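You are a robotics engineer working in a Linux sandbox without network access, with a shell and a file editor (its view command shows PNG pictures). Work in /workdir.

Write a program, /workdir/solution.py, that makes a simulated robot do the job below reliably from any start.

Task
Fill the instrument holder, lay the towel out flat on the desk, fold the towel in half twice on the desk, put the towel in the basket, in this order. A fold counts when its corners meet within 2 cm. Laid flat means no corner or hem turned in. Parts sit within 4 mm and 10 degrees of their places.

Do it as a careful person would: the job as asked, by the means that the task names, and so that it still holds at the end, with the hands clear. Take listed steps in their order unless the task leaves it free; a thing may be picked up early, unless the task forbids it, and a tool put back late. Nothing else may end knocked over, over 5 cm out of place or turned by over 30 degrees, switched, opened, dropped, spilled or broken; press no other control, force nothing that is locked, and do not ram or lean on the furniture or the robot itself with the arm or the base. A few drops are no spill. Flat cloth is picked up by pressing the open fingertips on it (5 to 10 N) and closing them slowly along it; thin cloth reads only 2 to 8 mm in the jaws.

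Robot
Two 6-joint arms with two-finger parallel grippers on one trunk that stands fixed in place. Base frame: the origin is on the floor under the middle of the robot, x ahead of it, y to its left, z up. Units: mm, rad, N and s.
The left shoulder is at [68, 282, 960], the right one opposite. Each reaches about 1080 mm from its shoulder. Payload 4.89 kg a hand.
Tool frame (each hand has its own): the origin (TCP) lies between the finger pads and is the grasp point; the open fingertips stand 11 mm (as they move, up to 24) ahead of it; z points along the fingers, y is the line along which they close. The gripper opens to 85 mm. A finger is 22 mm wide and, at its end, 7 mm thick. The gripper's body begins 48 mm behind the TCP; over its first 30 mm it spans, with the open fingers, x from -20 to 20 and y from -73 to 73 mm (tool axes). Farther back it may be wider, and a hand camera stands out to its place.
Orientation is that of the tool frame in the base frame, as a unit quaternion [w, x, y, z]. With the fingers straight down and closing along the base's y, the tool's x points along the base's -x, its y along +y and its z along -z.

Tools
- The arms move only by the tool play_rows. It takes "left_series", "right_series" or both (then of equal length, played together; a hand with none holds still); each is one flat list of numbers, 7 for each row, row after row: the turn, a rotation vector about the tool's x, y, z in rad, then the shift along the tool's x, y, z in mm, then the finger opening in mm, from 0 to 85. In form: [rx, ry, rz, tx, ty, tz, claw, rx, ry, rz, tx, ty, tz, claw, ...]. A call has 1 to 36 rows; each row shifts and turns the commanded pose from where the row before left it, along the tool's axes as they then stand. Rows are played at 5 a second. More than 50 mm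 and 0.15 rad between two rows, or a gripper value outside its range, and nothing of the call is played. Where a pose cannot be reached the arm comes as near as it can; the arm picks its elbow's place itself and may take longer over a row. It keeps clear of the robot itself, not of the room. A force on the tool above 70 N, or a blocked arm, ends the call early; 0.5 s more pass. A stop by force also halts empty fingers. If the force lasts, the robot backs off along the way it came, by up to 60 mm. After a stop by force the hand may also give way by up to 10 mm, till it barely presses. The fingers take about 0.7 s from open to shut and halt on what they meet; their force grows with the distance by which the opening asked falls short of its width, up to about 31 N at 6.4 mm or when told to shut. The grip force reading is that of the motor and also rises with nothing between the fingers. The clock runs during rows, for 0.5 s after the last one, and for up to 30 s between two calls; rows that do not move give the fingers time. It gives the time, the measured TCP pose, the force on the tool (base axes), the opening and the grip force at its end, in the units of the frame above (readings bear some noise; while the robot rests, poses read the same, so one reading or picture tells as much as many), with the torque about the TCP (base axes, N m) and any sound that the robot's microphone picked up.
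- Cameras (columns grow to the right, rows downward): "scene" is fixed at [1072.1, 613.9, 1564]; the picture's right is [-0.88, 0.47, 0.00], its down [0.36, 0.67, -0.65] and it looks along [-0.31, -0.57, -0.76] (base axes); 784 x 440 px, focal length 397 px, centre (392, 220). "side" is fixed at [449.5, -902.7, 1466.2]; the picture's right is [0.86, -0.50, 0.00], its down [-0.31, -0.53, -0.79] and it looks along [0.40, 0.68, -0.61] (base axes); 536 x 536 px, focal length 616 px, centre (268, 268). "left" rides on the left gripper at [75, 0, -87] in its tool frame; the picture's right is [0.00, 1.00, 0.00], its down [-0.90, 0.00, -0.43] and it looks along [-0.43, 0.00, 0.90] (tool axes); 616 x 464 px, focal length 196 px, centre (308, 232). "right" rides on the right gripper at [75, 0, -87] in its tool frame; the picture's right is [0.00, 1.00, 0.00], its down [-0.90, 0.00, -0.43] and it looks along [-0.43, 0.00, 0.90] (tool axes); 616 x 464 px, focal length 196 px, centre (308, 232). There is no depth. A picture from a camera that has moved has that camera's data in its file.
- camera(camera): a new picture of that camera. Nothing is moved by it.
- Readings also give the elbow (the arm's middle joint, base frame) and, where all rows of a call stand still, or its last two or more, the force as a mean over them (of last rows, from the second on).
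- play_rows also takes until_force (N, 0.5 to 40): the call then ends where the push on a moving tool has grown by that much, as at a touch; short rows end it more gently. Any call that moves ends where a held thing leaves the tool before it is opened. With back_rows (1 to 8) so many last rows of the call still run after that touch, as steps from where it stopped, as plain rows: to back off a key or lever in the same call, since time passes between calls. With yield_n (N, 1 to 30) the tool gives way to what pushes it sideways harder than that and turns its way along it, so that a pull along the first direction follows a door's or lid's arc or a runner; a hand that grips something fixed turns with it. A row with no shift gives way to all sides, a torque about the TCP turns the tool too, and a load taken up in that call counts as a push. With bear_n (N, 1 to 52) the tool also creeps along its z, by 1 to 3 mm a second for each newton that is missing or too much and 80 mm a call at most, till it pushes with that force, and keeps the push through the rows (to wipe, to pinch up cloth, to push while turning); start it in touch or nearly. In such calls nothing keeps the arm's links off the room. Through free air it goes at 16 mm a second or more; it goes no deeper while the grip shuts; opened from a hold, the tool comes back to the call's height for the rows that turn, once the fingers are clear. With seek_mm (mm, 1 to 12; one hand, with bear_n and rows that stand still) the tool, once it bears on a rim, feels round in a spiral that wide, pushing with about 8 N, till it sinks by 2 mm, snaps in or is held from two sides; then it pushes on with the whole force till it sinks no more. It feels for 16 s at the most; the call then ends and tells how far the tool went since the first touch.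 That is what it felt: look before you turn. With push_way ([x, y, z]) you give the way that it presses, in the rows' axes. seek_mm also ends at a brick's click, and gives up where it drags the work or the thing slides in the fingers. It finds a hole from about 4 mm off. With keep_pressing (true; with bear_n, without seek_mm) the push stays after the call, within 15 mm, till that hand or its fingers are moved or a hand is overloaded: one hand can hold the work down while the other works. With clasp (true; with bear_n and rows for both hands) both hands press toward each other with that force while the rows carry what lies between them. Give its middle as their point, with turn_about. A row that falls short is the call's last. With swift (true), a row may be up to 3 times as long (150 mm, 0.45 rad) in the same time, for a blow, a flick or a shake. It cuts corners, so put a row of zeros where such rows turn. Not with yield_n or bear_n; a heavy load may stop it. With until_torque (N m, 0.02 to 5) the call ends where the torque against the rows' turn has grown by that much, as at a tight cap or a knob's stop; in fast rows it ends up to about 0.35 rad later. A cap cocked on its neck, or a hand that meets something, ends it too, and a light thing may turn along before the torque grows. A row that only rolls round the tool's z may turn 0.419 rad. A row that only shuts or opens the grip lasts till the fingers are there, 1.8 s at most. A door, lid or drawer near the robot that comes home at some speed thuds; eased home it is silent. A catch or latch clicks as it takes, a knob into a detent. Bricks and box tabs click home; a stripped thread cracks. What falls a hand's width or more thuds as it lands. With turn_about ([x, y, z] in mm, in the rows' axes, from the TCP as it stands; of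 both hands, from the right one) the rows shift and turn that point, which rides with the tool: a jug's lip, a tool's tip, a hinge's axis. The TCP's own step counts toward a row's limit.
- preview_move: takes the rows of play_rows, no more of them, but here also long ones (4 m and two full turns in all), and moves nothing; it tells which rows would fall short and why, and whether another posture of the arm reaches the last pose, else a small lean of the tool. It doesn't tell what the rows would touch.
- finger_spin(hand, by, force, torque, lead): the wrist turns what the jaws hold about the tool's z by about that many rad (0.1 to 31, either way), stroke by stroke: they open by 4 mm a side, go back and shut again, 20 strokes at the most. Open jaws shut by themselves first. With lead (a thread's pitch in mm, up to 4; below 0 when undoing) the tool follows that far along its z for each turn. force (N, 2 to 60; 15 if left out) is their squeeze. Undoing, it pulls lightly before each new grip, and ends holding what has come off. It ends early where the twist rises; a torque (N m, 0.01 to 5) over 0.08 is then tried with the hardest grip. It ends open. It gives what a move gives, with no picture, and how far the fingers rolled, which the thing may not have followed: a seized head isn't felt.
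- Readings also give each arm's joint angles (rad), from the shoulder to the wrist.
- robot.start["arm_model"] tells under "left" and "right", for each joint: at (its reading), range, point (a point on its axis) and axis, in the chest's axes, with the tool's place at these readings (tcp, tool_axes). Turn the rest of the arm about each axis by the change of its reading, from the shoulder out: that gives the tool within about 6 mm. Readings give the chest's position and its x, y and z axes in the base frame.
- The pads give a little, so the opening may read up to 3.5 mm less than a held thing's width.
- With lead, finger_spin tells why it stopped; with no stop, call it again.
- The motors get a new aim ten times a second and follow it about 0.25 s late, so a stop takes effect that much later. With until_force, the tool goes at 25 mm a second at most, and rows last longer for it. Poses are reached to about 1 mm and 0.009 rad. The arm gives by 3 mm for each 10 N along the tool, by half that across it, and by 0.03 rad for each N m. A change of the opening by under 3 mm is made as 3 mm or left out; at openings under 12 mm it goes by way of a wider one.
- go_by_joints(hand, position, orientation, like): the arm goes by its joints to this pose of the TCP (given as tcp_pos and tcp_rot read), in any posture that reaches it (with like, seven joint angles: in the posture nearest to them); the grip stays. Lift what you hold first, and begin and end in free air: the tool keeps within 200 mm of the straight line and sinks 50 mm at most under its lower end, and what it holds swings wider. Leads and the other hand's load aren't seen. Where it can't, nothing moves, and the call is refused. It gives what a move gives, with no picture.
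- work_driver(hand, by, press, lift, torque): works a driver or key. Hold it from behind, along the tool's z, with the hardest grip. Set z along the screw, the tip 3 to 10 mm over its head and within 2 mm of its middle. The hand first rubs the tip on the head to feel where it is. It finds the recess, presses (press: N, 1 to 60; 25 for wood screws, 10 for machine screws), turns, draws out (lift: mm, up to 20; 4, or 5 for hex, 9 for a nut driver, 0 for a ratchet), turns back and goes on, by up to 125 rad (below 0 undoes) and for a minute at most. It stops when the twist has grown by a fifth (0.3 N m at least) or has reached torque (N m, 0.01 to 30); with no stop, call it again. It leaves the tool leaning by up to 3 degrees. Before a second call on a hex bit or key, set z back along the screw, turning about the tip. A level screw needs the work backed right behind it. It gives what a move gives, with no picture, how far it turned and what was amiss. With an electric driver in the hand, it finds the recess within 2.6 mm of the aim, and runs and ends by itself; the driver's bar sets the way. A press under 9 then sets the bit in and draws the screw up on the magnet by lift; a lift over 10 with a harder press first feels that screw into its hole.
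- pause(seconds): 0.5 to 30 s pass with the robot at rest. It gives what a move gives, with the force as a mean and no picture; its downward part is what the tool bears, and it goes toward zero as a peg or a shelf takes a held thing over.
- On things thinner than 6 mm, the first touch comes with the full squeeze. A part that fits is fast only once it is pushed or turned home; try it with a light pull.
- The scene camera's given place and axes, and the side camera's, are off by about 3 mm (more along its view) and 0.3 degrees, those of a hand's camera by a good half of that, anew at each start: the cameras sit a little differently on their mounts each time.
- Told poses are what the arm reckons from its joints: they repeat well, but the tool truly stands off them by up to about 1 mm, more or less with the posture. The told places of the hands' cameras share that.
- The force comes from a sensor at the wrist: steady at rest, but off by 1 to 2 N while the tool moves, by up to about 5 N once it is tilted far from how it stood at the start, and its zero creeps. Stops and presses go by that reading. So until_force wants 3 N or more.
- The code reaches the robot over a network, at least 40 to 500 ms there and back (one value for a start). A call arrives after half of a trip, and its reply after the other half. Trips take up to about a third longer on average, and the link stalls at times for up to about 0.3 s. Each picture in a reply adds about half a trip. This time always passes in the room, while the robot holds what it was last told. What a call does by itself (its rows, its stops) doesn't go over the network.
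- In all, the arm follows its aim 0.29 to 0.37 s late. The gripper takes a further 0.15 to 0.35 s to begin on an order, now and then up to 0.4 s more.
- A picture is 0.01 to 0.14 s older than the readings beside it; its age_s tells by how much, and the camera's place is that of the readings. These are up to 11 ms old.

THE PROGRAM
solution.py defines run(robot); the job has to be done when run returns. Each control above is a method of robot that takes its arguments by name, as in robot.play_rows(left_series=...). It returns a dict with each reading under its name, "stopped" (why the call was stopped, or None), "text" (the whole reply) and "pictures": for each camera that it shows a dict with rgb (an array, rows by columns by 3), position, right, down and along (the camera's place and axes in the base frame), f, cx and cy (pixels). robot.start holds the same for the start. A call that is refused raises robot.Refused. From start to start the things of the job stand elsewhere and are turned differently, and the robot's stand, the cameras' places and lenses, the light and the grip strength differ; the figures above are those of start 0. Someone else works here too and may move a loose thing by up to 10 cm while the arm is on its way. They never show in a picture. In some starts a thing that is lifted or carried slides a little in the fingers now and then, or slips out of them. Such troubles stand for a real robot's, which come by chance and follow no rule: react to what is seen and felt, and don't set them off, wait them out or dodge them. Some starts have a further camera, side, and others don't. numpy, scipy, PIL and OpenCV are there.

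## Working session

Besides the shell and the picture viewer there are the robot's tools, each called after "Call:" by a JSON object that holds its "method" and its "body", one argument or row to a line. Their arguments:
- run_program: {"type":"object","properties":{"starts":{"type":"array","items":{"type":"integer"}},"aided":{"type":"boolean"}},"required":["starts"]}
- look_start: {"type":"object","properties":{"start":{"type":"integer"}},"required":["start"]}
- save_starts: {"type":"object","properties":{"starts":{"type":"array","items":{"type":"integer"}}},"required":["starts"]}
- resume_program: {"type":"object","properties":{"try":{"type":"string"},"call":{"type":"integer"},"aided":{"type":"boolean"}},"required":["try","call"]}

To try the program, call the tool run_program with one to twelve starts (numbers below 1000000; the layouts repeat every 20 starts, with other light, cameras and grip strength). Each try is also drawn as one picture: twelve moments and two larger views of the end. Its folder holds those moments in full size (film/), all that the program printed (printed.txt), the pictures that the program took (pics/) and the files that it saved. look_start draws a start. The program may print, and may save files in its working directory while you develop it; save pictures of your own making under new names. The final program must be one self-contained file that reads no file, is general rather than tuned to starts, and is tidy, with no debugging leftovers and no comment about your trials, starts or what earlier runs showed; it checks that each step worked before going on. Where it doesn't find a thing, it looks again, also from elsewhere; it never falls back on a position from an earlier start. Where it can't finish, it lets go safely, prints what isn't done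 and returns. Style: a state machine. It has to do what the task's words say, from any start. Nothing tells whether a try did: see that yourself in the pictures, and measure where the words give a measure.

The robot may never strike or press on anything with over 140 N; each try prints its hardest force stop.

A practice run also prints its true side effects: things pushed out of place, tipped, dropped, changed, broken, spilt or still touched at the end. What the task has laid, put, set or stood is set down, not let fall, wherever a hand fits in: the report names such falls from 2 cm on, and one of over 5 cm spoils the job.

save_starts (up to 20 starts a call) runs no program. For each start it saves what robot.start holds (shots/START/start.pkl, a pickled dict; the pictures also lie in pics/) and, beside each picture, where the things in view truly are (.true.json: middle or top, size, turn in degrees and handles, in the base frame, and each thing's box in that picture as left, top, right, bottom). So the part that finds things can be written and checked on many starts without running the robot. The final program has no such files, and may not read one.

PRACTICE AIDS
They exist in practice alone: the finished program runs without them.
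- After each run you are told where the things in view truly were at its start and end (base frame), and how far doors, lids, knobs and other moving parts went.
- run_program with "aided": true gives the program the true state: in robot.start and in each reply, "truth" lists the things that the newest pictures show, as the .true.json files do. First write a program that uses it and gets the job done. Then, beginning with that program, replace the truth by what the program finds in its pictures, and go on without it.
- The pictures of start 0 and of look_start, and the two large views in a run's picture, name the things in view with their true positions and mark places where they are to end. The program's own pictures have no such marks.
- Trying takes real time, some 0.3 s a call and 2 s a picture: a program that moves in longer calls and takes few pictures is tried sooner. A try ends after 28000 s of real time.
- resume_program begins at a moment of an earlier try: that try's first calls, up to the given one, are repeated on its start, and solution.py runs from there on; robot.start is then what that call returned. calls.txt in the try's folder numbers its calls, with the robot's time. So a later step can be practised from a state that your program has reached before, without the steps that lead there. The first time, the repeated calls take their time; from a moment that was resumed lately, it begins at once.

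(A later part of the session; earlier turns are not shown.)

```bash
cd /workdir/dev; cat src/90_main.py; cat hook.py; cat build.py
```

```text
# ======================= dev hook (not in the final file)
import os, pickle, builtins, time, traceback
np.set_printoptions(precision=1, suppress=True, linewidth=200)
START = int(os.getcwd().split("start")[-1].split("_")[0].split("/")[0]) if "start" in os.getcwd() else -1
def LOG(*a):
    with open("log.txt", "a") as f: builtins.print(*[round(float(x), 2) if isinstance(x, (float, np.floating)) else x for x in a], file=f)
_print = builtins.print
def print(*a):
    LOG("PRINT", *a)
class Spy:
    def __init__(s, robot):
        s.r, s.Refused, s.n, s.calls, s.truth = robot, robot.Refused, 0, 0, {}
        s.start = dict(robot.start)
        if "arm_model" not in s.start: s.start["arm_model"] = ARM_MODEL
        s.last = s.start; s.note(s.start); s.rig = None; s.t0 = time.time()
    def note(s, r):
        names = {}
        for t in r.get("truth") or []: names.setdefault(t["name"], []).append(t)
        s.truth.update(names); s.fresh = names
    def __getattr__(s, name):
        def call(**kw):
            r = getattr(s.r, name)(**kw); s.calls += 1
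            if "left_tcp_pos" in r: s.last = r
            hands = [h for h in SIDE if h + "_series" in kw] or list(SIDE)
            opts = {k: v for k, v in kw.items() if "series" not in k}
            LOG("  #%d %s t=%.1f rt=%d" % (s.calls, name[:5], r.get("clock", -1), time.time() - s.t0), len(kw.get(hands[0] + "_series", [])) // 7, opts or "",
                *["%s %s F%s w%s" % (h[0].upper(), r[h + "_tcp_pos"], r.get(h + "_mean force", r[h + "_force"]), r[h + "_grip_width"]) for h in hands if h + "_tcp_pos" in r], r["stopped"] or "")
            with open("texts.txt", "a") as f: f.write("#%d %s\n" % (s.calls, r["text"]))
            return r
        return call
    def camera(s, camera):
        r = s.r.camera(camera=camera); s.n += 1; s.calls += 1; s.note(r)
        p = dict(r["pictures"][camera]); p["truth"] = r.get("truth"); p["cam"] = camera
        p["state"] = {k: v for k, v in s.last.items() if k not in ("pictures", "text", "truth", "arm_model")}
        if s.rig and camera in SIDE:
            tool = s.rig.tool(camera)
            p["position"] = apply(tool, s.rig.eye.setdefault(camera, apply(inverse(tool), p["position"]))); p["mount"] = s.rig.mount[camera]
        pickle.dump(p, open("s%03d_%s.pkl" % (s.n, camera), "wb"))
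        LOG("  #%d snap s%03d_%s" % (s.calls, s.n, camera), *[(t["own_corners"], t["lies_open"], t["top_z"]) for t in r.get("truth") or [] if t["name"] == "towel" and SHOW_TOWEL])
        return r
SHOW_TOWEL = True
SPY = []
def ERR(kind, place):
    ts = SPY[0].fresh.get(kind.name) if SPY else None
    if not ts: return None
    c = apply(place, [0, 0, ts[0]["size"][2] / 2]); t = min(ts, key=lambda t: dist(t["centre"], c))
    return np.r_[c - t["centre"], 0 if len(kind.turns) > 2 else (np.degrees(heading(place[:, 0])) - t["yaw"] + 90) % 180 - 90, t["tilt"]]
def GAPS():
    t = SPY[0].fresh.get("towel")
    if not t: return None
    C = np.array(t[0]["own_corners"]); d = sorted((round(float(np.linalg.norm(a - b))), round(float(dist(a, b)))) for a, b in itertools.combinations(C, 2))
    return [x for x in d if x[0] < 100], C.astype(int).tolist()
LIMIT, TOWEL_ONLY, FORCE, AFTER = 1e9, (), (), 1e9
def run(robot):
    SPY.append(Spy(robot)); job = Job(SPY[0]); state = "survey"
    try:
        if START % 20 in TOWEL_ONLY:
            t = SPY[0].truth["instrument holder"][0]; d = job.desk
            d.edge, d.holder, state = 593.0, upright(t["centre"], 740, np.radians(t["yaw"])), "find basket"
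            find = job.towel.find_basket
            def f(n):
                s = find(n); job.towel.lane = -135; return s
            job.states[state] = (f,) + job.states[state][1:]
        check = job.towel.check_basket
        def g(n):
            global LIMIT
            LIMIT = min(LIMIT, job.rig.reading["clock"] + AFTER); s = check(n)
            if START in FORCE and n == 0: raise Setback("forced")
            return s
        job.states["check basket"] = (g,) + job.states["check basket"][1:]
        job.run(state)
    except Exception: print(traceback.format_exc()[-700:])
def CLOSE(w, corners):
    w.rig.claw.update(left=OPEN, right=OPEN)
    w.rig.travel({h: w.tip(h, corners[i] + (-10, 0), 110) for h, i in (("left", 2), ("right", 1))}, 0)
    for h in SIDE: w.rig.look(h); LOG("close")
def PEEK(w):
    w.rig.robot.camera(camera="scene"); LOG("peek")
import sys,glob,pickle,re
"""build.py final | build.py tail.py"""
src='\n\n'.join(open(f).read() for f in sorted(glob.glob('/workdir/src/*.py')))
if sys.argv[1]=='final':
    src=''.join(l for l in src.splitlines(True) if '#DBG' not in l)
else:
    am=pickle.load(open('/workdir/shots/0/start.pkl','rb'))['arm_model']
    src+=open('/workdir/dev/hook.py').read()+'ARM_MODEL = %r\n'%(am,)
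    for f in sys.argv[1:]: src+=open(f).read() if f.endswith('.py') else f+'\n'
compile(src,'s','exec'); open('/workdir/solution.py','w').write(src); print(len(src.splitlines()),'lines')cat: src/90_main.py: No such file or directory
```

```bash
cd /workdir; wc -l src/*.py; cat src/00_head.py src/10_geometry.py src/20_view.py
```

```text
   22 src/00_head.py
  208 src/10_geometry.py
  148 src/20_view.py
  347 src/30_rigid.py
  106 src/35_cloth.py
  106 src/40_robot.py
  112 src/45_desk.py
  235 src/50_holder.py
  181 src/60_towel.py
  271 src/65_towel_states.py
   62 src/90_main.py
 1798 total
"""Fill the instrument holder, spread the towel, fold it twice and put it in the basket.

The job is a state machine (class Job, at the end).  Every state looks first, acts, and
checks the outcome by camera, jaw width or force before it names the next state.
Units are mm, rad and N; a pose is a 4 x 4 matrix in the base frame.
"""
import itertools

import cv2
import numpy as np
from scipy import ndimage
from scipy.spatial import ConvexHull
from scipy.spatial.transform import Rotation

SIDE = {"left": 1, "right": -1}
OTHER = {"left": "right", "right": "left"}
UP = np.array([0.0, 0.0, 1.0])
OPEN = 85.0


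class Setback(Exception):
    """A step did not work; the state machine lets go, looks again and retries."""
# ---------------------------------------------------------------------------- geometry

def unit(v):
    v = np.asarray(v, float)
    return v / np.maximum(np.linalg.norm(v, axis=-1, keepdims=True), 1e-9)


def dist(a, b):
    """Distance seen from above."""
    return np.linalg.norm(np.asarray(a)[..., :2] - np.asarray(b)[..., :2], axis=-1)


def wrap(angle):
    return (angle + np.pi) % (2 * np.pi) - np.pi


def heading(v):
    return np.arctan2(v[1], v[0])


def towards(angle):
    return np.array([np.cos(angle), np.sin(angle)])


def across(v):
    """The vector(s) turned by a quarter turn to the left."""
    v = np.asarray(v)
    return np.stack([-v[..., 1], v[..., 0]], -1)


def at(xy, z):
    """The point(s) xy at height z."""
    xy = np.asarray(xy, float)[..., :2]
    return np.concatenate([xy, np.broadcast_to(z, xy.shape[:-1])[..., None]], -1)


def turn(rotvec):
    return Rotation.from_rotvec(rotvec).as_matrix()


def rotvec(matrix):
    return Rotation.from_matrix(matrix[:3, :3]).as_rotvec()


def pose(position=(0, 0, 0), rotation=np.eye(3)):
    matrix = np.eye(4)
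    matrix[:3, :3], matrix[:3, 3] = rotation[:3, :3], position
    return matrix


def upright(xy, z, yaw):
    return pose(at(xy, z), turn(UP * yaw))


def nudge(six):
    """The pose of a small shift (first three numbers) and turn (last three)."""
    return pose(six[:3], turn(six[3:]))


def shifted(matrix, by):
    return pose(matrix[:3, 3] + by, matrix)


def at_height(matrix, z):
    return pose(at(matrix[:3, 3], z), matrix)


def inverse(matrix):
    return pose(-matrix[:3, :3].T @ matrix[:3, 3], matrix[:3, :3].T)


def apply(matrix, points):
    return np.asarray(points, float) @ matrix[:3, :3].T + matrix[:3, 3]


def blend(a, b, share):
    """The pose that lies this share of the way from a to b."""
    return pose(a[:3, 3] + share * (b[:3, 3] - a[:3, 3]),
                a[:3, :3] @ turn(share * rotvec(inverse(a) @ b)))


def pointing(yaw, lean=0.0, lean_to=None):
    """Fingers down, the camera looking along yaw, the fingertips swung out towards lean_to."""
    way = towards(yaw if lean_to is None else lean_to)
    return turn(-lean * at(across(way), 0.0)) @ turn(UP * yaw) @ np.diag([-1.0, 1.0, -1.0])


def box_outline(length, width):
    return np.array([[1, 1], [-1, 1], [-1, -1], [1, -1]]) * [length / 2, width / 2]


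def circle(radius, count=40):
    return radius * towards(np.linspace(0, 2 * np.pi, count, endpoint=False)).T


def footprint(place, outline):
    return apply(place, at(outline, 0.0))[:, :2]


def hull_of(points):
    """The anticlockwise convex outline of the points, seen from above."""
    points = np.asarray(points)[:, :2]
    return points[ConvexHull(points).vertices]


def outside(points, polygon):
    """How far each point lies outside a convex anticlockwise polygon (negative: inside)."""
    normals = -across(unit(np.roll(polygon, -1, 0) - polygon))
    return (np.asarray(points)[..., :2] @ normals.T - (polygon * normals).sum(1)).max(-1)


class Space:
    """The room between things that stand on the desk, each given by its corner points."""

    def __init__(self, things):
        self.things = [(hull_of(thing), thing[:, 2].max()) for thing in things]

    def near(self, points, within):
        """For each thing, how far beside it and above it the points lie that may be that near."""
        for hull, top in self.things:
            low = points[((points[:, :2] > hull.min(0) - within).all(1)
                          & (points < at(hull.max(0), top) + within).all(1))]
            if len(low):
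                yield outside(low, hull), low[:, 2] - top

    def room(self, points, most=25.0):
        """The least distance of the points from any thing."""
        return min([most] + [np.maximum(beside, above).min() for beside, above in self.near(points, most)])

    def lift(self, points, margin, clearance):
        """How far the points have to rise to clear all things that come within the margin."""
        return max([0.0] + [clearance - above[beside < margin].min(initial=clearance)
                            for beside, above in self.near(points, clearance)])


# ------------------------------------------------------------------ the robot's own shape

def fingertip(opening):
    """How far the fingertips stand ahead of the TCP: they swing forward as they shut."""
    return 11 + 0.546 * (np.sqrt(57.15 ** 2 - (min(opening, OPEN) / 2 + 4) ** 2) - 33.2)


def gripper_pieces(opening):
    """Convex pieces of fingers and palm, as corner points in the tool frame."""
    tip, half = fingertip(opening), opening / 2
    links = [(11, [(half, tip), (half + 8, tip), (half, tip - 38), (half + 10, tip - 38)]),
             (14, [(half + 4, tip - 22), (half + 15, tip - 22), (half, tip - 48),
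                   (half + 31, tip - 48), (half + 31, tip - 60)]),
             (20, [(half - 2, tip - 46), (half + 29, tip - 52), (73, -80), (5, -80)])]
    pieces = [[(x, side * y, z) for x in (-depth, depth) for y, z in section]
              for side in (1, -1) for depth, section in links]
    pieces.append([(x, y, z) for y in (-30, 30)
                   for x, z in ((-20, -52), (20, -52), (38, -70), (38, -86), (-30, -86))])
    return [np.array(piece, float) for piece in pieces]


def hand_points(opening):
    """Points all over the hand, camera and wrist included, in the tool frame."""
    cube = np.array(list(itertools.product((-1, 1), repeat=3)), float)
    pieces = gripper_pieces(opening) + [cube * 23 + (84, 0, -104), cube * 26 + (-52, 0, -125),
                                        cube * (38, 38, 60) + (0, 0, -150)]
    return np.vstack(pieces + [(piece[:, None] * 2 + piece).reshape(-1, 3) / 3 for piece in pieces])


class Arm:
    """What one arm can reach, from the link lengths that the robot reports."""

    def __init__(self, start, hand):
        model = start["arm_model"][hand]
        point, axis = np.array(model["point"]), np.array(model["axis"])
        self.base = point[0] + start["chest position"]
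        self.offset = (point[5] - point[0]) @ axis[1]
        self.wrist = abs((point[6] - point[5]) @ axis[5])
        self.tool = abs((model["tcp"] - point[5]) @ axis[6])
        self.length = sum(np.linalg.norm(np.cross(point[b] - point[a], axis[1]))
                          for a, b in ((1, 3), (3, 4)))

    def posture(self, goal):
        """Reach to spare, roll of the last joint, and height of the wrist's lowest joint."""
        z = goal[:3, 2]
        centre = goal[:3, 3] - self.tool * z - self.base
        pan = heading(centre) - np.arcsin(np.clip(self.offset / np.hypot(*centre[:2]), -1, 1))
        link = unit(np.cross(z, at(across(towards(pan)), 0.0)))
        forearm_end = centre - self.wrist * link
        spare = self.length - np.hypot(forearm_end[:2] @ towards(pan), forearm_end[2])
        roll = np.arctan2(np.cross(link, goal[:3, 0]) @ z, -link @ goal[:3, 0])
        return spare, roll, min(centre[2], forearm_end[2]) + self.base[2]

    def reaches(self, goal, spare=10.0):
        left, roll, _ = self.posture(goal)
        return left > spare and abs(roll) < 2.9

    def outward(self, position):
        return heading(np.asarray(position)[:2] - self.base[:2])

    def leaned(self, goal, spare=14.0, pivot=None, most=1.4):
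        """The pose swung outward about the pivot (or its TCP) just enough to come within reach."""
        pivot = goal[:3, 3] if pivot is None else pivot
        axis = -at(across(towards(self.outward(pivot))), 0.0)
        best = (-np.inf, goal)
        for lean in np.arange(0, most + 0.01, 0.02):
            option = pose(pivot, turn(axis * lean)) @ shifted(goal, -pivot) if lean else goal
            left = self.posture(option)[0]
            if left > spare:
                return option
            if left > best[0]:
                best = (left, option)
        return best[1]
# ---------------------------------------------------------------------------- pictures

def ramp(value, none, full):
    """A soft threshold: 0 at 'none', 1 at 'full'."""
    return np.clip((value - none) / (full - none), 0, 1)


def sample(image, pixels):
    """The image's values at these (column, row) places; 0 outside it."""
    grid = np.asarray(pixels, np.float32)
    flat = np.clip(grid.reshape(len(grid), -1, 2), -1e4, 1e4)
    values = cv2.remap(image, flat[..., 0], flat[..., 1], cv2.INTER_LINEAR)
    return values.reshape(grid.shape[:-1] + image.shape[2:])


def line_ways(image, faint, clear):
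    """The direction of the image's edges as two images, the cosine and sine of twice its angle."""
    slope = np.atleast_3d(cv2.Sobel(image, -1, 1, 0) + 1j * cv2.Sobel(image, -1, 0, 1)) / 8
    square = (slope ** 2).mean(-1)
    square *= ramp(np.sqrt(abs(square)), faint, clear) / (abs(square) + 1e-9)
    return np.float32([square.real, square.imag])


class View:
    """One picture with its camera.  'free' marks the pixels that the own hand does not hide."""

    def __init__(self, picture, mount=np.eye(4), tool=None, opening=OPEN):
        axes = np.array([picture[name] for name in ("right", "down", "along")], float).T
        self.told = pose(picture["position"], turn(rotvec(axes)))
        self.camera = self.told @ mount
        self.tool, self.colours = tool, {}
        self.focal = picture["f"]
        self.centre = np.array([picture["cx"], picture["cy"]]) - 0.5
        self.rgb = cv2.GaussianBlur(np.asarray(picture["rgb"], np.float32), (0, 0), 0.8)
        self.free = np.ones(self.rgb.shape[:2], np.float32)
        if tool is not None:
            for piece in gripper_pieces(opening):
                self.free *= 1 - self.shadow(apply(tool, piece), grow=5)
        red, green, blue = np.moveaxis(np.log(self.rgb + 8), -1, 0)
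        tones = np.dstack([green, red - green, blue - green])
        wood = (self.free > 0) & (abs(tones[..., 1] - 0.3) < 0.22) & (tones[..., 2] < -0.2)
        desk = np.median(tones[wood], 0) if wood.sum() > 2000 else (4.7, 0.26, -0.45)
        # Brightness, redness and blueness against the desk's wood, which cancels colour casts.
        self.light, self.red, self.blue = np.moveaxis(tones - np.float32(desk), -1, 0).copy()

    @property
    def position(self):
        return self.camera[:3, 3]

    def pixels(self, seen):
        """Pixels of points given in the camera's frame."""
        return self.centre + self.focal * seen[..., :2] / np.maximum(seen[..., 2:], 1.0)

    def project(self, points):
        return self.pixels(apply(inverse(self.camera), points))

    def rays(self, pixels):
        return unit(at((np.asarray(pixels) - self.centre) / self.focal, 1.0)) @ self.camera[:3, :3].T

    def on_plane(self, pixels, z):
        rays = self.rays(pixels)
        return self.position + rays * (z - self.position[2]) / np.minimum(rays[..., 2:], -1e-3)

    def shadow(self, points, grow=0):
        """Mask of the pixels that a convex thing with these corners covers."""
        mask = np.zeros(self.rgb.shape[:2], np.float32)
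        hull = cv2.convexHull(np.clip(self.project(points), -3e3, 3e3).round().astype(np.int32))
        cv2.fillConvexPoly(mask, hull, 1.0)
        if grow:
            cv2.polylines(mask, [hull], True, 1.0, 2 * grow)
        return mask

    def colour(self, name):
        """How well each pixel agrees with a material, from 0 to 1."""
        if name not in self.colours:
            self.colours[name] = np.float32(self.match(name))
        return self.colours[name]

    def match(self, name):
        light, red, blue = self.light, self.red, self.blue
        if name == "red":
            return ramp(red, 0.05, 0.25) * ramp(blue, 0.15, 0.32)
        if name == "towel":  # red with a pale sheen; 0.5 lies midway on a blurred border
            tint = (red + 0.6 * blue) * ramp(blue, 0.0, 0.15)
            border = np.maximum(0.42 * cv2.dilate(tint, np.ones((7, 7))), 0.17)
            return np.maximum(ramp(tint, 0, 2 * border), cv2.erode(tint, np.ones((5, 5))) > 0.17)
        if name == "green":
            return ramp(red, -0.38, -0.55)
        if name == "brass":
            return ramp(blue, -0.3, -0.6) * ramp(red, -0.3, -0.15)
        if name == "wood":
            return ramp(blue, 0.25, 0.13) * ramp(red, -0.35, -0.22)
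        if name == "pale wood":
            return ramp(light, 0.08, 0.28) * self.colour("wood")
        if name == "desk":
            return ramp(abs(red), 0.24, 0.14) * ramp(abs(blue), 0.3, 0.2)
        grey = ramp(abs(red + 0.28), 0.2, 0.1) * ramp(blue, 0.14, 0.27)
        if name == "dark":
            return grey * ramp(light, 0.15, -0.25)
        if name == "white":
            return grey * ramp(light, -0.25, 0.1)
        return grey


class Grid:
    """A map of the desk seen from above; rows run along x and columns along y."""

    def __init__(self, low, high, step):
        self.low, self.step = np.array(low[:2], float), step
        axes = [np.arange(a, b, step) for a, b in zip(low[:2], high[:2])]
        self.xy = np.stack(np.meshgrid(*axes, indexing="ij"), -1)

    @classmethod
    def around(cls, centre, radius, step):
        return cls(np.asarray(centre)[:2] - radius, np.asarray(centre)[:2] + radius, step)

    def cells(self, xy):
        """(column, row) of places on the desk."""
        return ((np.asarray(xy)[..., :2] - self.low) / self.step)[..., ::-1]

    def places(self, cells):
        return np.asarray(cells, float)[..., ::-1] * self.step + self.low

    def merge(self, views, images, z):
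        """The mean of the images laid on the level z, and how many views see each cell."""
        total = count = 0
        for view, image in zip(views, images):
            pixels = view.project(at(self.xy, z))
            free = sample(view.free, pixels)
            total, count = total + free * sample(np.float32(image), pixels), count + free
        return total / np.maximum(count, 0.5), count

    def colour(self, views, name, z):
        return self.merge(views, [view.colour(name) for view in views], z)[0]

    def lines(self, views, z):
        """The direction of the edges that the pictures agree on at the level z."""
        total = count = 0
        for view in views:
            pixels = view.project(at(self.xy, z))
            free = cv2.erode(sample(view.free, pixels), np.ones((3, 3)))
            total = total + free * line_ways(np.log(sample(view.rgb, pixels) + 20), 0.02, 0.07)
            count = count + free
        return total / np.maximum(count, 0.5)


LEFT_HALF = Grid((560, -260), (1120, 640), 3)
RIGHT_HALF = Grid((520, -780), (1150, 0), 4)
```

```bash
cd /workdir; cat src/35_cloth.py src/40_robot.py
```

```text
# ------------------------------------------------------------------ the towel in pictures

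class Corner:
    """A tip of the towel's outline.  'merit' is high for a clean, square corner of one layer."""

    def __init__(self, place, edges, merit):
        self.place, self.edges, self.merit = place, edges, merit
        self.inward = unit(edges[0] + edges[1])


def fit_line(points):
    """A point of the best line through the points, and its direction from first to last."""
    middle = points.mean(0)
    way = np.linalg.svd(points - middle, full_matrices=False)[2][0]
    return middle, way if way @ (points[-1] - points[0]) > 0 else -way


def crossing(first, second):
    (a, u), (b, v) = first, second
    return a + u * ((b - a) @ across(v)) / (u @ across(v) or 1e-6)


class Cloth:
    """The towel's outline in one picture, laid on the level z."""
    length, width = 450.0, 298.0
    spacing = 2.0

    def __init__(self, view, z, hidden=()):
        """hidden: corner points of things that may hide the towel, or be taken for it."""
        self.view, self.z = view, z
        self.free = view.free.copy()
        for thing in hidden:
            self.free *= 1 - view.shadow(thing, grow=2)
        red = view.colour("towel") * self.free
        _, labels, stats, _ = cv2.connectedComponentsWithStats(
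            cv2.morphologyEx(np.uint8(red > 0.5), cv2.MORPH_OPEN, np.ones((3, 3))))
        if len(stats) < 2 or stats[1:, 4].max() < 500:
            raise Setback("the towel is not in view")
        near = ndimage.binary_dilation(labels == 1 + stats[1:, 4].argmax(), iterations=3)
        fine = cv2.resize(red * near, None, fx=3, fy=3, interpolation=cv2.INTER_LINEAR)
        contours = cv2.findContours(np.uint8(fine > 0.5), cv2.RETR_EXTERNAL, cv2.CHAIN_APPROX_NONE)[0]
        points = view.on_plane((max(contours, key=len)[:, 0] - 1) / 3, z)[:, :2].clip(-2500, 2500)
        points = ndimage.gaussian_filter1d(points, 1.5, axis=0, mode="wrap")
        self.area = (across(points) * np.roll(points, -1, 0)).sum() / 2
        if self.area < 0:
            self.area, points = -self.area, points[::-1]
        run = np.r_[0, np.cumsum(dist(points[1:], points[:-1]))]
        marks = np.arange(0, run[-1], self.spacing)
        self.outline = np.stack([np.interp(marks, run, values) for values in points.T], 1)
        self.sure = sample(cv2.erode(self.free, np.ones((7, 7)), borderValue=0),
                           view.project(at(self.outline, z))) > 0.5
        moments = cv2.moments(np.float32(self.outline))
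        self.middle = np.array([moments["m10"], moments["m01"]]) / moments["m00"]

    def stretch(self, index, first, last):
        """Indices of the outline from 'first' to 'last' mm after the given point."""
        return (index + np.linspace(first, last, 1 + int(abs(last - first) / self.spacing))
                / self.spacing).round().astype(int) % len(self.outline)

    def roughness(self, place, edges):
        """How much the shading varies just inside a corner: folds and other layers show."""
        steps = np.arange(7.0, 44.0, 3.0)
        inside = [place + a * edges[0] + b * edges[1] for a in steps for b in steps if a + b < 54]
        return np.std(sample(self.view.light, self.view.project(at(inside, self.z))))

    def corners(self):
        """The tips of the outline, the most corner-like first."""
        shift = int(22 / self.spacing)
        before, after = (unit(np.roll(self.outline, way * shift, 0) - self.outline) for way in (1, -1))
        angle = np.arctan2((across(after) * before).sum(1), (after * before).sum(1)) % (2 * np.pi)
        sharpest = ndimage.minimum_filter1d(angle, 2 * shift + 1, mode="wrap")
        found = []
        for index in np.flatnonzero((angle == sharpest) & (angle < 2.45)):
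            if not self.sure[self.stretch(index, -20, 20)].all():
                continue
            lines = [fit_line(self.outline[self.stretch(index, 6 * way, 30 * way)]) for way in (-1, 1)]
            place, edges = crossing(*lines), [way for _, way in lines]
            blunt = dist(self.outline, place).min()
            straight = []
            for way, (point, edge) in zip((-1, 1), lines):
                off = abs((self.outline[self.stretch(index, 0, 120 * way)] - point) @ across(edge))
                run = np.arange(len(off)) * self.spacing
                straight.append(run[(run > 8) & (off > 2.5 + 0.12 * run)].min(initial=120))
            merit = (ramp(abs(np.arccos(edges[0] @ edges[1]) - 1.53), 0.85, 0.15)
                     * ramp(blunt, 14, 4) * ramp(min(straight), 0, 60)
                     * (0.3 + 0.7 * ramp(self.roughness(place, edges), 0.22, 0.05)))
            found.append(Corner(place if blunt < 5 else self.outline[index], edges, merit))
        return sorted(found, key=lambda corner: -corner.merit)

    def tip(self, outward):
        """The corner that lies farthest this way; blur rounds it off a little in the picture."""
        return self.outline[(self.outline @ outward - 1e4 * ~self.sure).argmax()] + 1.5 * unit(outward)

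    def quad(self):
        """Four corners, anticlockwise from the near right one, and how far the outline strays.

        Returns the corners, how much of each is missing, and the largest bulge or dent of a side.
        """
        box = hull_of(cv2.boxPoints(cv2.minAreaRect(np.float32(self.outline))).astype(float))
        outward = unit(unit(box - np.roll(box, 1, 0)) + unit(box - np.roll(box, -1, 0)))
        outward = np.roll(outward, -outward.sum(1).argmin(), 0)
        corners = np.array([
            crossing(*(fit_line(self.outline[self.stretch(index, 16 * way, 90 * way)]) for way in (-1, 1)))
            for index in (self.outline @ outward.T).argmax(0)])
        missing = np.array([dist(self.outline, corner).min() for corner in corners])
        return corners, missing, abs(outside(self.outline, corners)).max()
# ------------------------------------------------------------------------- the controls

class Rig:
    """The robot's controls, in terms of poses in the base frame."""

    def __init__(self, robot):
        self.robot, self.reading = robot, robot.start
        self.arms = {hand: Arm(robot.start, hand) for hand in SIDE}
        self.claw = {hand: OPEN for hand in SIDE}        # the opening that the next rows ask for
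        self.mount = {hand: np.eye(4) for hand in SIDE}  # how each camera sits off its told pose
        self.eye = {}

    def tool(self, hand):
        w, x, y, z = self.reading[hand + "_tcp_rot"]
        return pose(self.reading[hand + "_tcp_pos"], Rotation.from_quat([x, y, z, w]).as_matrix())

    def where(self, hand):
        return self.tool(hand)[:3, 3]

    def width(self, hand):
        return self.reading[hand + "_grip_width"]

    def holds(self, hand):
        return self.claw[hand] == 0 and self.width(hand) > 1.8

    def force(self, hand):  #DBG
        return np.array(self.reading.get(hand + "_mean force", self.reading[hand + "_force"]))  #DBG

    def play(self, paths, **options):
        """Play equally long lists of (pose, opening); returns why they stopped early, if they did."""
        for first in range(0, len(next(iter(paths.values()))), 36):
            series = {}
            for hand, path in paths.items():
                last, rows = self.tool(hand), []
                for goal, opening in path[first:first + 36]:
                    step = inverse(last) @ goal
                    rows += [*rotvec(step), *step[:3, 3], opening]
                    last, self.claw[hand] = goal, opening
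                series[hand + "_series"] = [float(value) for value in rows]
            self.reading = self.robot.play_rows(**series, **options)
            if self.reading["stopped"]:
                return self.reading["stopped"]
        return None

    def leg(self, start, goal, step, swing):
        """Poses, row by row, on straight lines; where the reach runs out the fingers swing outward."""
        rows = 1
        for _ in range(8):
            paths = {hand: [self.arms[hand].leaned(blend(start[hand], goal[hand], (row + 1) / rows), 3)
                            for row in range(rows)] for hand in start}
            steps = [inverse(a) @ b for hand, path in paths.items() for a, b in zip([start[hand]] + path, path)]
            size = max(max(np.linalg.norm(one[:3, 3]) / step, np.linalg.norm(rotvec(one)) / swing)
                       for one in steps)
            if size <= 1:
                return paths
            rows = int(rows * size) + 1
            if rows > 150:
                break
        raise Setback("a place is out of reach")

    def move(self, *stations, step=45.0, swing=0.14, still=0, **options):
        """Go through stations, each of which gives a pose for one or both hands."""
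        last = {hand: self.tool(hand) for station in stations for hand in station}
        paths = {hand: [] for hand in last}
        for station in stations:
            for hand, poses in self.leg(last, {**last, **station}, step, swing).items():
                paths[hand] += [(goal, self.claw[hand]) for goal in poses]
                last[hand] = poses[-1]
        stopped = self.play({hand: path + path[-1:] * still for hand, path in paths.items()}, **options)
        if stopped and ("until_force" not in options or "left the tool" in stopped):
            raise Setback("a move ended early: " + stopped)
        return stopped

    def route(self, hand, goal, height):
        """Up, over and down to the goal; the wrist turns the way that stays within its range."""
        a, b = (at_height(end, max(height, end[2, 3])) for end in (self.tool(hand), goal))
        middle = blend(a, b, 0.5)
        rolls = [self.arms[hand].posture(station)[1] for station in (a, middle, b)]
        if abs(wrap(rolls[1] - (rolls[0] + rolls[2]) / 2)) > np.pi / 2:
            middle = pose(middle[:3, 3], turn(UP * np.pi) @ middle[:3, :3])
        return [a, middle, b, goal]

    def travel(self, goals, height, still=1):
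        routes = [self.route(hand, goal, height) for hand, goal in goals.items()]
        self.move(*(dict(zip(goals, poses)) for poses in zip(*routes)), still=still)

    def go(self, hand, *poses, **options):
        return self.move(*({hand: goal} for goal in poses), **options)

    def jaws(self, hands, opening, rows=1, still=0, **options):
        """Work the fingers of these hands, over so many rows, while the arms stand."""
        paths = {}
        for hand in hands:
            openings = np.r_[np.linspace(self.width(hand), opening, rows + 1)[1:], [opening] * still]
            paths[hand] = [(self.tool(hand), value) for value in openings.clip(0, OPEN)]
        return self.play(paths, **options)

    def rest(self, seconds=0.5):
        self.reading = self.robot.pause(seconds=seconds)

    def look(self, hand):
        """A picture from this hand's camera, placed by the tool's told pose."""
        picture, tool = dict(self.robot.camera(camera=hand)["pictures"][hand]), self.tool(hand)
        eye = self.eye.setdefault(hand, apply(inverse(tool), picture["position"]))
        picture["position"] = apply(tool, eye)
        return View(picture, self.mount[hand], tool, self.width(hand))
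```

```bash
cd /workdir; cat src/45_desk.py src/60_towel.py
```

```text
# ------------------------------------------------------------ what is known of the desk

class Desk:
    """The desk and the places of the things on it, as last seen."""

    def __init__(self, rig):
        self.rig = rig
        self.z = 740.0  # any desk's usual height, until this one has been felt
        self.edge = self.holder = self.basket = None
        self.loose = []      # the parts outside their pockets
        self.heap = []       # the crumpled towel, as a thing
        self.filled = set()  # numbers of the pockets that hold their part

    def things(self, but=()):
        """Corner points of the convex pieces of all that stands on the desk."""
        placed = [(part.kind.shape, part.place) for part in self.loose]
        placed += [(Holder.kinds[number].shape, Holder.seat(self.holder, number)) for number in self.filled]
        placed += [(Holder.shape, self.holder), (Basket.walls, self.basket)]
        return [apply(place, piece) for shape, place in placed
                if place is not None and all(place is not other for other in but) for piece in shape.pieces]

    def sweep(self, attempt=0):
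        """Pictures from high above the left half of the desk; each attempt sees it from elsewhere."""
        x, z, yaw = ((800, 1000, 0.0), (780, 1060, -0.6), (820, 1030, 0.6))[attempt % 3]
        views = []
        for y in sorted((420, 200, -20), reverse=bool(self.rig.where("left")[1] > 200)):
            self.rig.claw["left"] = OPEN
            self.rig.travel({"left": pose((x, y, z), pointing(yaw))}, self.z + 180)
            views.append(self.rig.look("left"))
        return views

    def circle_holder(self, yaws):
        """Close pictures of the holder from these sides."""
        rig, views = self.rig, []
        rig.claw["left"] = OPEN
        for yaw in yaws:
            above = at(self.holder[:2, 3] + 35 * towards(yaw) - (35, 0), self.z + 160)
            rig.travel({"left": rig.arms["left"].leaned(pose(above, pointing(yaw)))}, self.z + 160)
            views.append(rig.look("left"))
        return views

    def find_holder(self, views, spread=(6, 6, 0, 0, 0, 0.1)):
        """Update the holder's pose; search the whole desk if it is not where it was."""
        model = Holder(self.filled)
        agreement = 0
        if self.holder is not None:
            place, agreement = fit_pose(views, model, self.holder, spread)
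        if agreement < 0.5:
            place, agreement = fit_pose(views, model, spot_holder(views, LEFT_HALF, self.z, self.filled), spread)
        LOG("holder", place[:3, 3], np.degrees(heading(place[:, 0])), agreement)  #DBG
        if agreement < 0.4:
            raise Setback("the holder is not in view")
        self.holder = place

    def find_basket(self, views):
        place, agreement = spot_basket(views, RIGHT_HALF, self.z)
        LOG("basket", place[:3, 3], np.degrees(heading(place[:, 0])), agreement)  #DBG
        if agreement < 0.4:
            raise Setback("the basket is not in view")
        self.basket = place

    def find_parts(self, views, strays=False):
        """Update the loose parts, and the bulk of the towel, which they are to be carried clear of."""
        self.loose = spot_parts(views, LEFT_HALF, self.holder, self.filled, strays)
        red = LEFT_HALF.colour(views, "towel", self.z + 20) > 0.8
        red &= outside(LEFT_HALF.xy, footprint(self.holder, box_outline(*Holder.size))) > 0
        bulk = LEFT_HALF.xy[ndimage.binary_erosion(red, iterations=6)]
        self.heap = [at(bulk, self.z + 55)] if len(bulk) > 100 else []

    def feel_height(self, views):
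        """Touch a bare spot of the desk with the shut fingers."""
        rig = self.rig
        bare = ndimage.binary_closing(LEFT_HALF.colour(views, "desk", self.z) > 0.8, iterations=1)
        for thing in self.things():
            bare &= outside(LEFT_HALF.xy, hull_of(thing)) > 10
        room = np.minimum(ndimage.distance_transform_edt(bare) * LEFT_HALF.step, 70)
        room[dist(LEFT_HALF.xy, rig.arms["left"].base) > 870] = 0
        spot = LEFT_HALF.xy.reshape(-1, 2)[(room - 0.02 * dist(LEFT_HALF.xy, self.holder[:3, 3])).argmax()]
        space, hand = Space(self.things()), hand_points(0)
        goal = max((pose(at(spot, self.z + fingertip(0)), pointing(yaw)) for yaw in (0, 0.8, -0.8, 1.6, -1.6)),
                   key=lambda option: space.room(apply(option, hand)))
        rig.claw["left"] = 0.0
        rig.travel({"left": shifted(goal, 30 * UP)}, self.z + 180)
        if not rig.go("left", shifted(goal, -20 * UP), step=3, until_force=4):
            raise Setback("the desk was not felt")
        rig.rest()
        z = rig.where("left")[2] - fingertip(0)
        LOG("touch", spot, "seen z", self.z, "felt", z, rig.force("left"))  #DBG
        rig.go("left", at_height(goal, self.z + 160))
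        if abs(z - self.z) > 15:
            raise Setback("something other than the desk was felt")
        self.z, self.holder = z, at_height(self.holder, z)

    def survey(self, attempt):
        """State: find the holder and the desk's height, and how the left camera sits on its mount."""
        rig = self.rig
        views = self.sweep(attempt)
        self.find_holder(views, (6, 6, 10, 0, 0, 0.1))
        self.z = self.holder[2, 3]
        self.find_parts(views)
        self.feel_height(views)
        mount, holder, agreement = calibrate(views[1:2] + self.circle_holder((1.5, 0, -1.5, -2.6)), self.holder)
        LOG("calibrated", mount[:3, 3], holder[:3, 3], agreement)  #DBG
        if agreement < 0.7:
            raise Setback("the pictures of the holder do not agree")
        rig.mount["left"], self.holder = mount, holder
        for view in views:
            view.camera = view.told @ mount
        self.edge = spot_edge(views, self.z)
        self.find_parts(views)
        LOG("edge", self.edge)  #DBG
        return "pick part"
# --------------------------------------------------------------------- handling the towel

class TowelHands:
    """What the hands can do with cloth: look at it, pinch, hang, stretch, slide and clamp it."""
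    overhangs = {1: 14.0, 2: 19.0, 4: 19.0}  # of a hem of so many layers that is to be clamped
    inset = 22.0                             # of the clamping fingers from the hem's ends

    def __init__(self, rig, desk):
        self.rig, self.desk = rig, desk
        self.bounds = self.lane = None  # y of the sides and middle of the strip between basket and holder
        self.yaw = {}  # at which each hand's corner opens towards the other hand
        self.layers = 1

    def tip(self, hand, xy, height, yaw=None, lean=0.0, lean_to=0.0):
        """The pose with the shut fingertips at this place; by default the camera is on the outside."""
        point = at(xy, self.desk.z + height)
        way = pointing(-SIDE[hand] * np.pi / 2 if yaw is None else yaw, lean, lean_to)
        return self.rig.arms[hand].leaned(pose(point, way) @ pose(-fingertip(0) * UP), 8, pivot=point)

    def bearing(self, hand, xy, height, turned=0.0, lean=0.0):
        """The like pose for a hand that holds a corner."""
        return self.tip(hand, xy, height, self.yaw[hand] + turned, lean)

    def pair(self, xy, gap, height, turned=(0.0, 0.0), lean=0.0, skew=0.0):
        """Such poses for both hands, side by side, with the middle between them at xy."""
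        return {hand: self.bearing(hand, xy + side * gap / 2 * across(towards(skew)), height, own + skew, lean)
                for (hand, side), own in zip(SIDE.items(), turned)}

    def fingers(self, hand):
        return apply(self.rig.tool(hand), fingertip(0) * UP)

    def gap(self):
        return np.linalg.norm(self.fingers("left") - self.fingers("right"))

    def farthest(self, y, lean):
        """The x up to which the left fingertips reach on the desk without leaning more than this."""
        return max(x for x in range(400, 1100, 5) if self.tip("left", (x, y), 10)[2, 2] < -np.cos(lean))

    def aside(self, hand, by=340):
        y = np.clip(self.lane + by * SIDE[hand], -500, 400)
        return self.tip(hand, (self.desk.edge + 90, y), 240)

    def outline(self, hand):
        other = self.rig.tool(OTHER[hand])
        fingers = [apply(other, piece) for piece in gripper_pieces(5) if other[2, 3] < self.desk.z + 250]
        return Cloth(self.rig.look(hand), self.desk.z + 1 + 3 * self.layers, self.desk.things() + fingers)

    def overview(self, x=None):
        """The towel's whole outline from above; looks from elsewhere if part of it is out of view."""
        middle, cloth = np.array([x or self.desk.edge + 140 + 85 / self.layers, self.lane]), None
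        self.rig.claw["right"] = OPEN
        for height, elsewhere in ((255, -300), (300, 150), (360, 0)):
            above = self.tip("right", middle + (0, 30), height)
            self.rig.travel({"left": self.aside("left"), "right": above}, self.desk.z + 150)
            try:
                cloth = self.outline("right")
            except Setback:
                middle[1] = self.lane + elsewhere
                continue
            if cloth.sure.mean() > 0.9:
                break
            middle = np.clip(cloth.middle, (700, -450), (850, 50))
        if cloth is None:
            raise Setback("the towel is not on the desk")
        return cloth

    def corners_at(self, hand, xy):
        """The towel's corners as this hand sees them from close above a place."""
        self.rig.claw[hand] = OPEN
        self.rig.travel({hand: self.tip(hand, xy, 195)}, self.desk.z + 150)
        return self.outline(hand).corners()

    def pinch_poses(self, hand, corners):
        """Poses for pinching across these corners where the open fingers have room on the desk."""
        arm, space, points = self.rig.arms[hand], Space(self.desk.things()), hand_points(54)
        for corner, flip in itertools.product(corners, (0.0, np.pi)):
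            yaw = wrap(heading(corner.inward) + flip)
            goal = self.tip(hand, corner.place + 17 * corner.inward, 0, yaw)
            on_desk = apply(goal, [(0, -28, 20), (0, 28, 20)])[:, 0].min() > self.desk.edge - 4
            handy = arm.reaches(goal, 4) and goal[2, 2] < -0.85 and -2.7 < SIDE[hand] * yaw < 0.9
            if on_desk and handy and space.room(apply(goal, points)) > 3:
                LOG("corner", hand, corner.place, corner.merit, np.degrees(heading(corner.inward)), flip)  #DBG
                yield corner, goal, flip - SIDE[hand] * np.pi / 2

    def pinch(self, hand, corners):
        """Press the open fingertips on the first corner that they can take, and shut them along it."""
        rig = self.rig
        corner, goal, self.yaw[hand] = next(self.pinch_poses(hand, corners), (None, None, 0.0))
        if corner is None:
            raise Setback("the %s hand cannot get at the towel" % hand)
        for deeper in (0.0, 12.0):  # the very tip hangs best, but cloth bunches more surely farther in
            spot = shifted(goal, at(deeper * corner.inward, 0.0))
            rig.claw[hand] = 54 + deeper
            rig.travel({hand: shifted(spot, 45 * UP)}, self.desk.z + 150)
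            rig.go(hand, shifted(spot, -20 * UP), step=5, until_force=4)
            rig.jaws([hand], 0.0, rows=5, still=2, bear_n=6)
            LOG("pinched", hand, rig.width(hand), rig.where(hand))  #DBG
            if rig.holds(hand):
                return
        raise Setback("the %s hand pinched no cloth" % hand)

    def keeps(self, *hands):
        for hand in hands:
            if not self.rig.holds(hand):
                raise Setback("the towel slipped out of the %s hand" % hand)

    def hang(self, hand, y):
        """Free the other hand, and lift the towel until it hangs over the desk from this one."""
        rig, free, x = self.rig, OTHER[hand], self.desk.edge + 110
        if rig.holds(free):
            left, right = (max(self.fingers(one)[1], self.bounds[0] + 20) for one in SIDE)
            rig.travel(self.pair((x - 40, (left + right) / 2), max(0.8 * (left - right), 230), 25),
                       self.desk.z + 120)
            self.keeps(hand)
            self.release([free], 40, (0, 0, 70))
        rig.travel({free: self.aside(free, 520)}, self.desk.z + 150)
        start, middle = rig.tool(hand), self.lane + 60 * SIDE[hand]
        rig.go(hand, shifted(start, at(0.3 * ((x + 60, self.lane) - start[:2, 3]), 150)))
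        rig.travel({hand: self.bearing(hand, (x + 50, middle), 330)}, 0, still=0)
        rig.go(hand, self.bearing(hand, (x, middle), 560), self.bearing(hand, (x, y), 560), step=30, still=4)
        self.keeps(hand)

    def hoist(self, xy, gap, height, turned=(0.0, 0.0)):
        """Lift the towel with both hands until it hangs slack between them."""
        rig, hung = self.rig, self.pair(xy, min(self.gap() - 30, gap), height, turned)
        rig.move({hand: at_height(blend(rig.tool(hand), hung[hand], 0.1), self.desk.z + 220)
                  for hand in SIDE}, step=30)
        self.keeps(*SIDE)
        rig.travel(hung, self.desk.z + height, still=4)

    def stretch(self, most):
        """Part the hands until the cloth between them is taut; returns their gap."""
        rig, way = self.rig, np.array([0, most - self.gap(), 0]) / 2
        rig.move({hand: shifted(rig.tool(hand), side * way) for hand, side in SIDE.items()},
                 step=3, until_force=4)
        LOG("spread", self.gap(), rig.force("left"), rig.force("right"), rig.width("left"), rig.width("right"))  #DBG
        self.keeps(*SIDE)
        return self.gap()

    def slide(self, spots, shift, angle):
        """Press on the towel at a left and a right spot, shift it, and turn it about their middle."""
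        rig, middle = self.rig, np.mean(spots, 0)

        def stance(moved, turned, height):
            ways = [turn(UP * turned)[:2, :2] @ (spot - middle) for spot in spots]
            return {hand: self.tip(hand, middle + moved * shift + way, height,
                                   -side * np.pi / 2 + turned - angle / 2, 0.2, heading(-way))
                    for (hand, side), way in zip(SIDE.items(), ways)}

        low = 4 + 3.5 * self.layers
        rig.claw.update(left=6.0, right=6.0)
        rig.travel(stance(0, 0, 70), self.desk.z + 150, still=0)
        rig.move(stance(0, 0, low), step=20)
        rig.jaws(SIDE, 6.0, rows=3, bear_n=6)
        sunk = {hand: rig.where(hand) - goal[:3, 3] for hand, goal in stance(0, 0, low).items()}
        shares = np.linspace(0, 1, 7) if abs(angle) > 0.5 else [1]
        rig.move(*({hand: shifted(goal, sunk[hand]) for hand, goal in stance(1, share * angle, low).items()}
                   for share in shares), step=10, still=1, bear_n=6)
        rig.move({hand: shifted(rig.tool(hand), 40 * UP) for hand in SIDE}, step=20)

    def clamp(self, places):
        """Take the hem that overhangs the desk's edge between the pads, each hand at its y."""
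        rig = self.rig
        goals = {hand: self.tip(hand, (self.desk.edge - 1, y), 2.5 + 1.5 * self.layers, lean=1.05)
                 for hand, y in places.items()}
        self.yaw = {hand: -side * np.pi / 2 for hand, side in SIDE.items()}
        rig.claw.update(dict.fromkeys(places, 52.0 + 5 * self.layers))
        rig.travel({hand: shifted(goal, (-45, 0, 70)) for hand, goal in goals.items()}, 0, still=0)
        rig.move({hand: shifted(goal, (-35, 0, 0)) for hand, goal in goals.items()}, goals, step=25, still=1)
        rig.jaws(places, 0.0, rows=2, still=1)
        LOG("clamped", self.layers, [rig.width(hand) for hand in places])  #DBG
        if min(rig.width(hand) for hand in places) < 1.8 * self.layers:
            raise Setback("the hem is not in the jaws")

    def release(self, hands, opening, away):
        """Open a little, so that the cloth tips the way the hands leave; then open wide."""
        rig = self.rig
        rig.jaws(hands, opening, still=1)
        rig.play({hand: [(shifted(rig.tool(hand), np.multiply(away, share)), min(opening + more, OPEN))
                         for share, more in ((0.2, 0), (0.35, 12), (0.45, 24), (0.55, 36), (0.75, 36), (1, 36))]
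                  for hand in hands})
```

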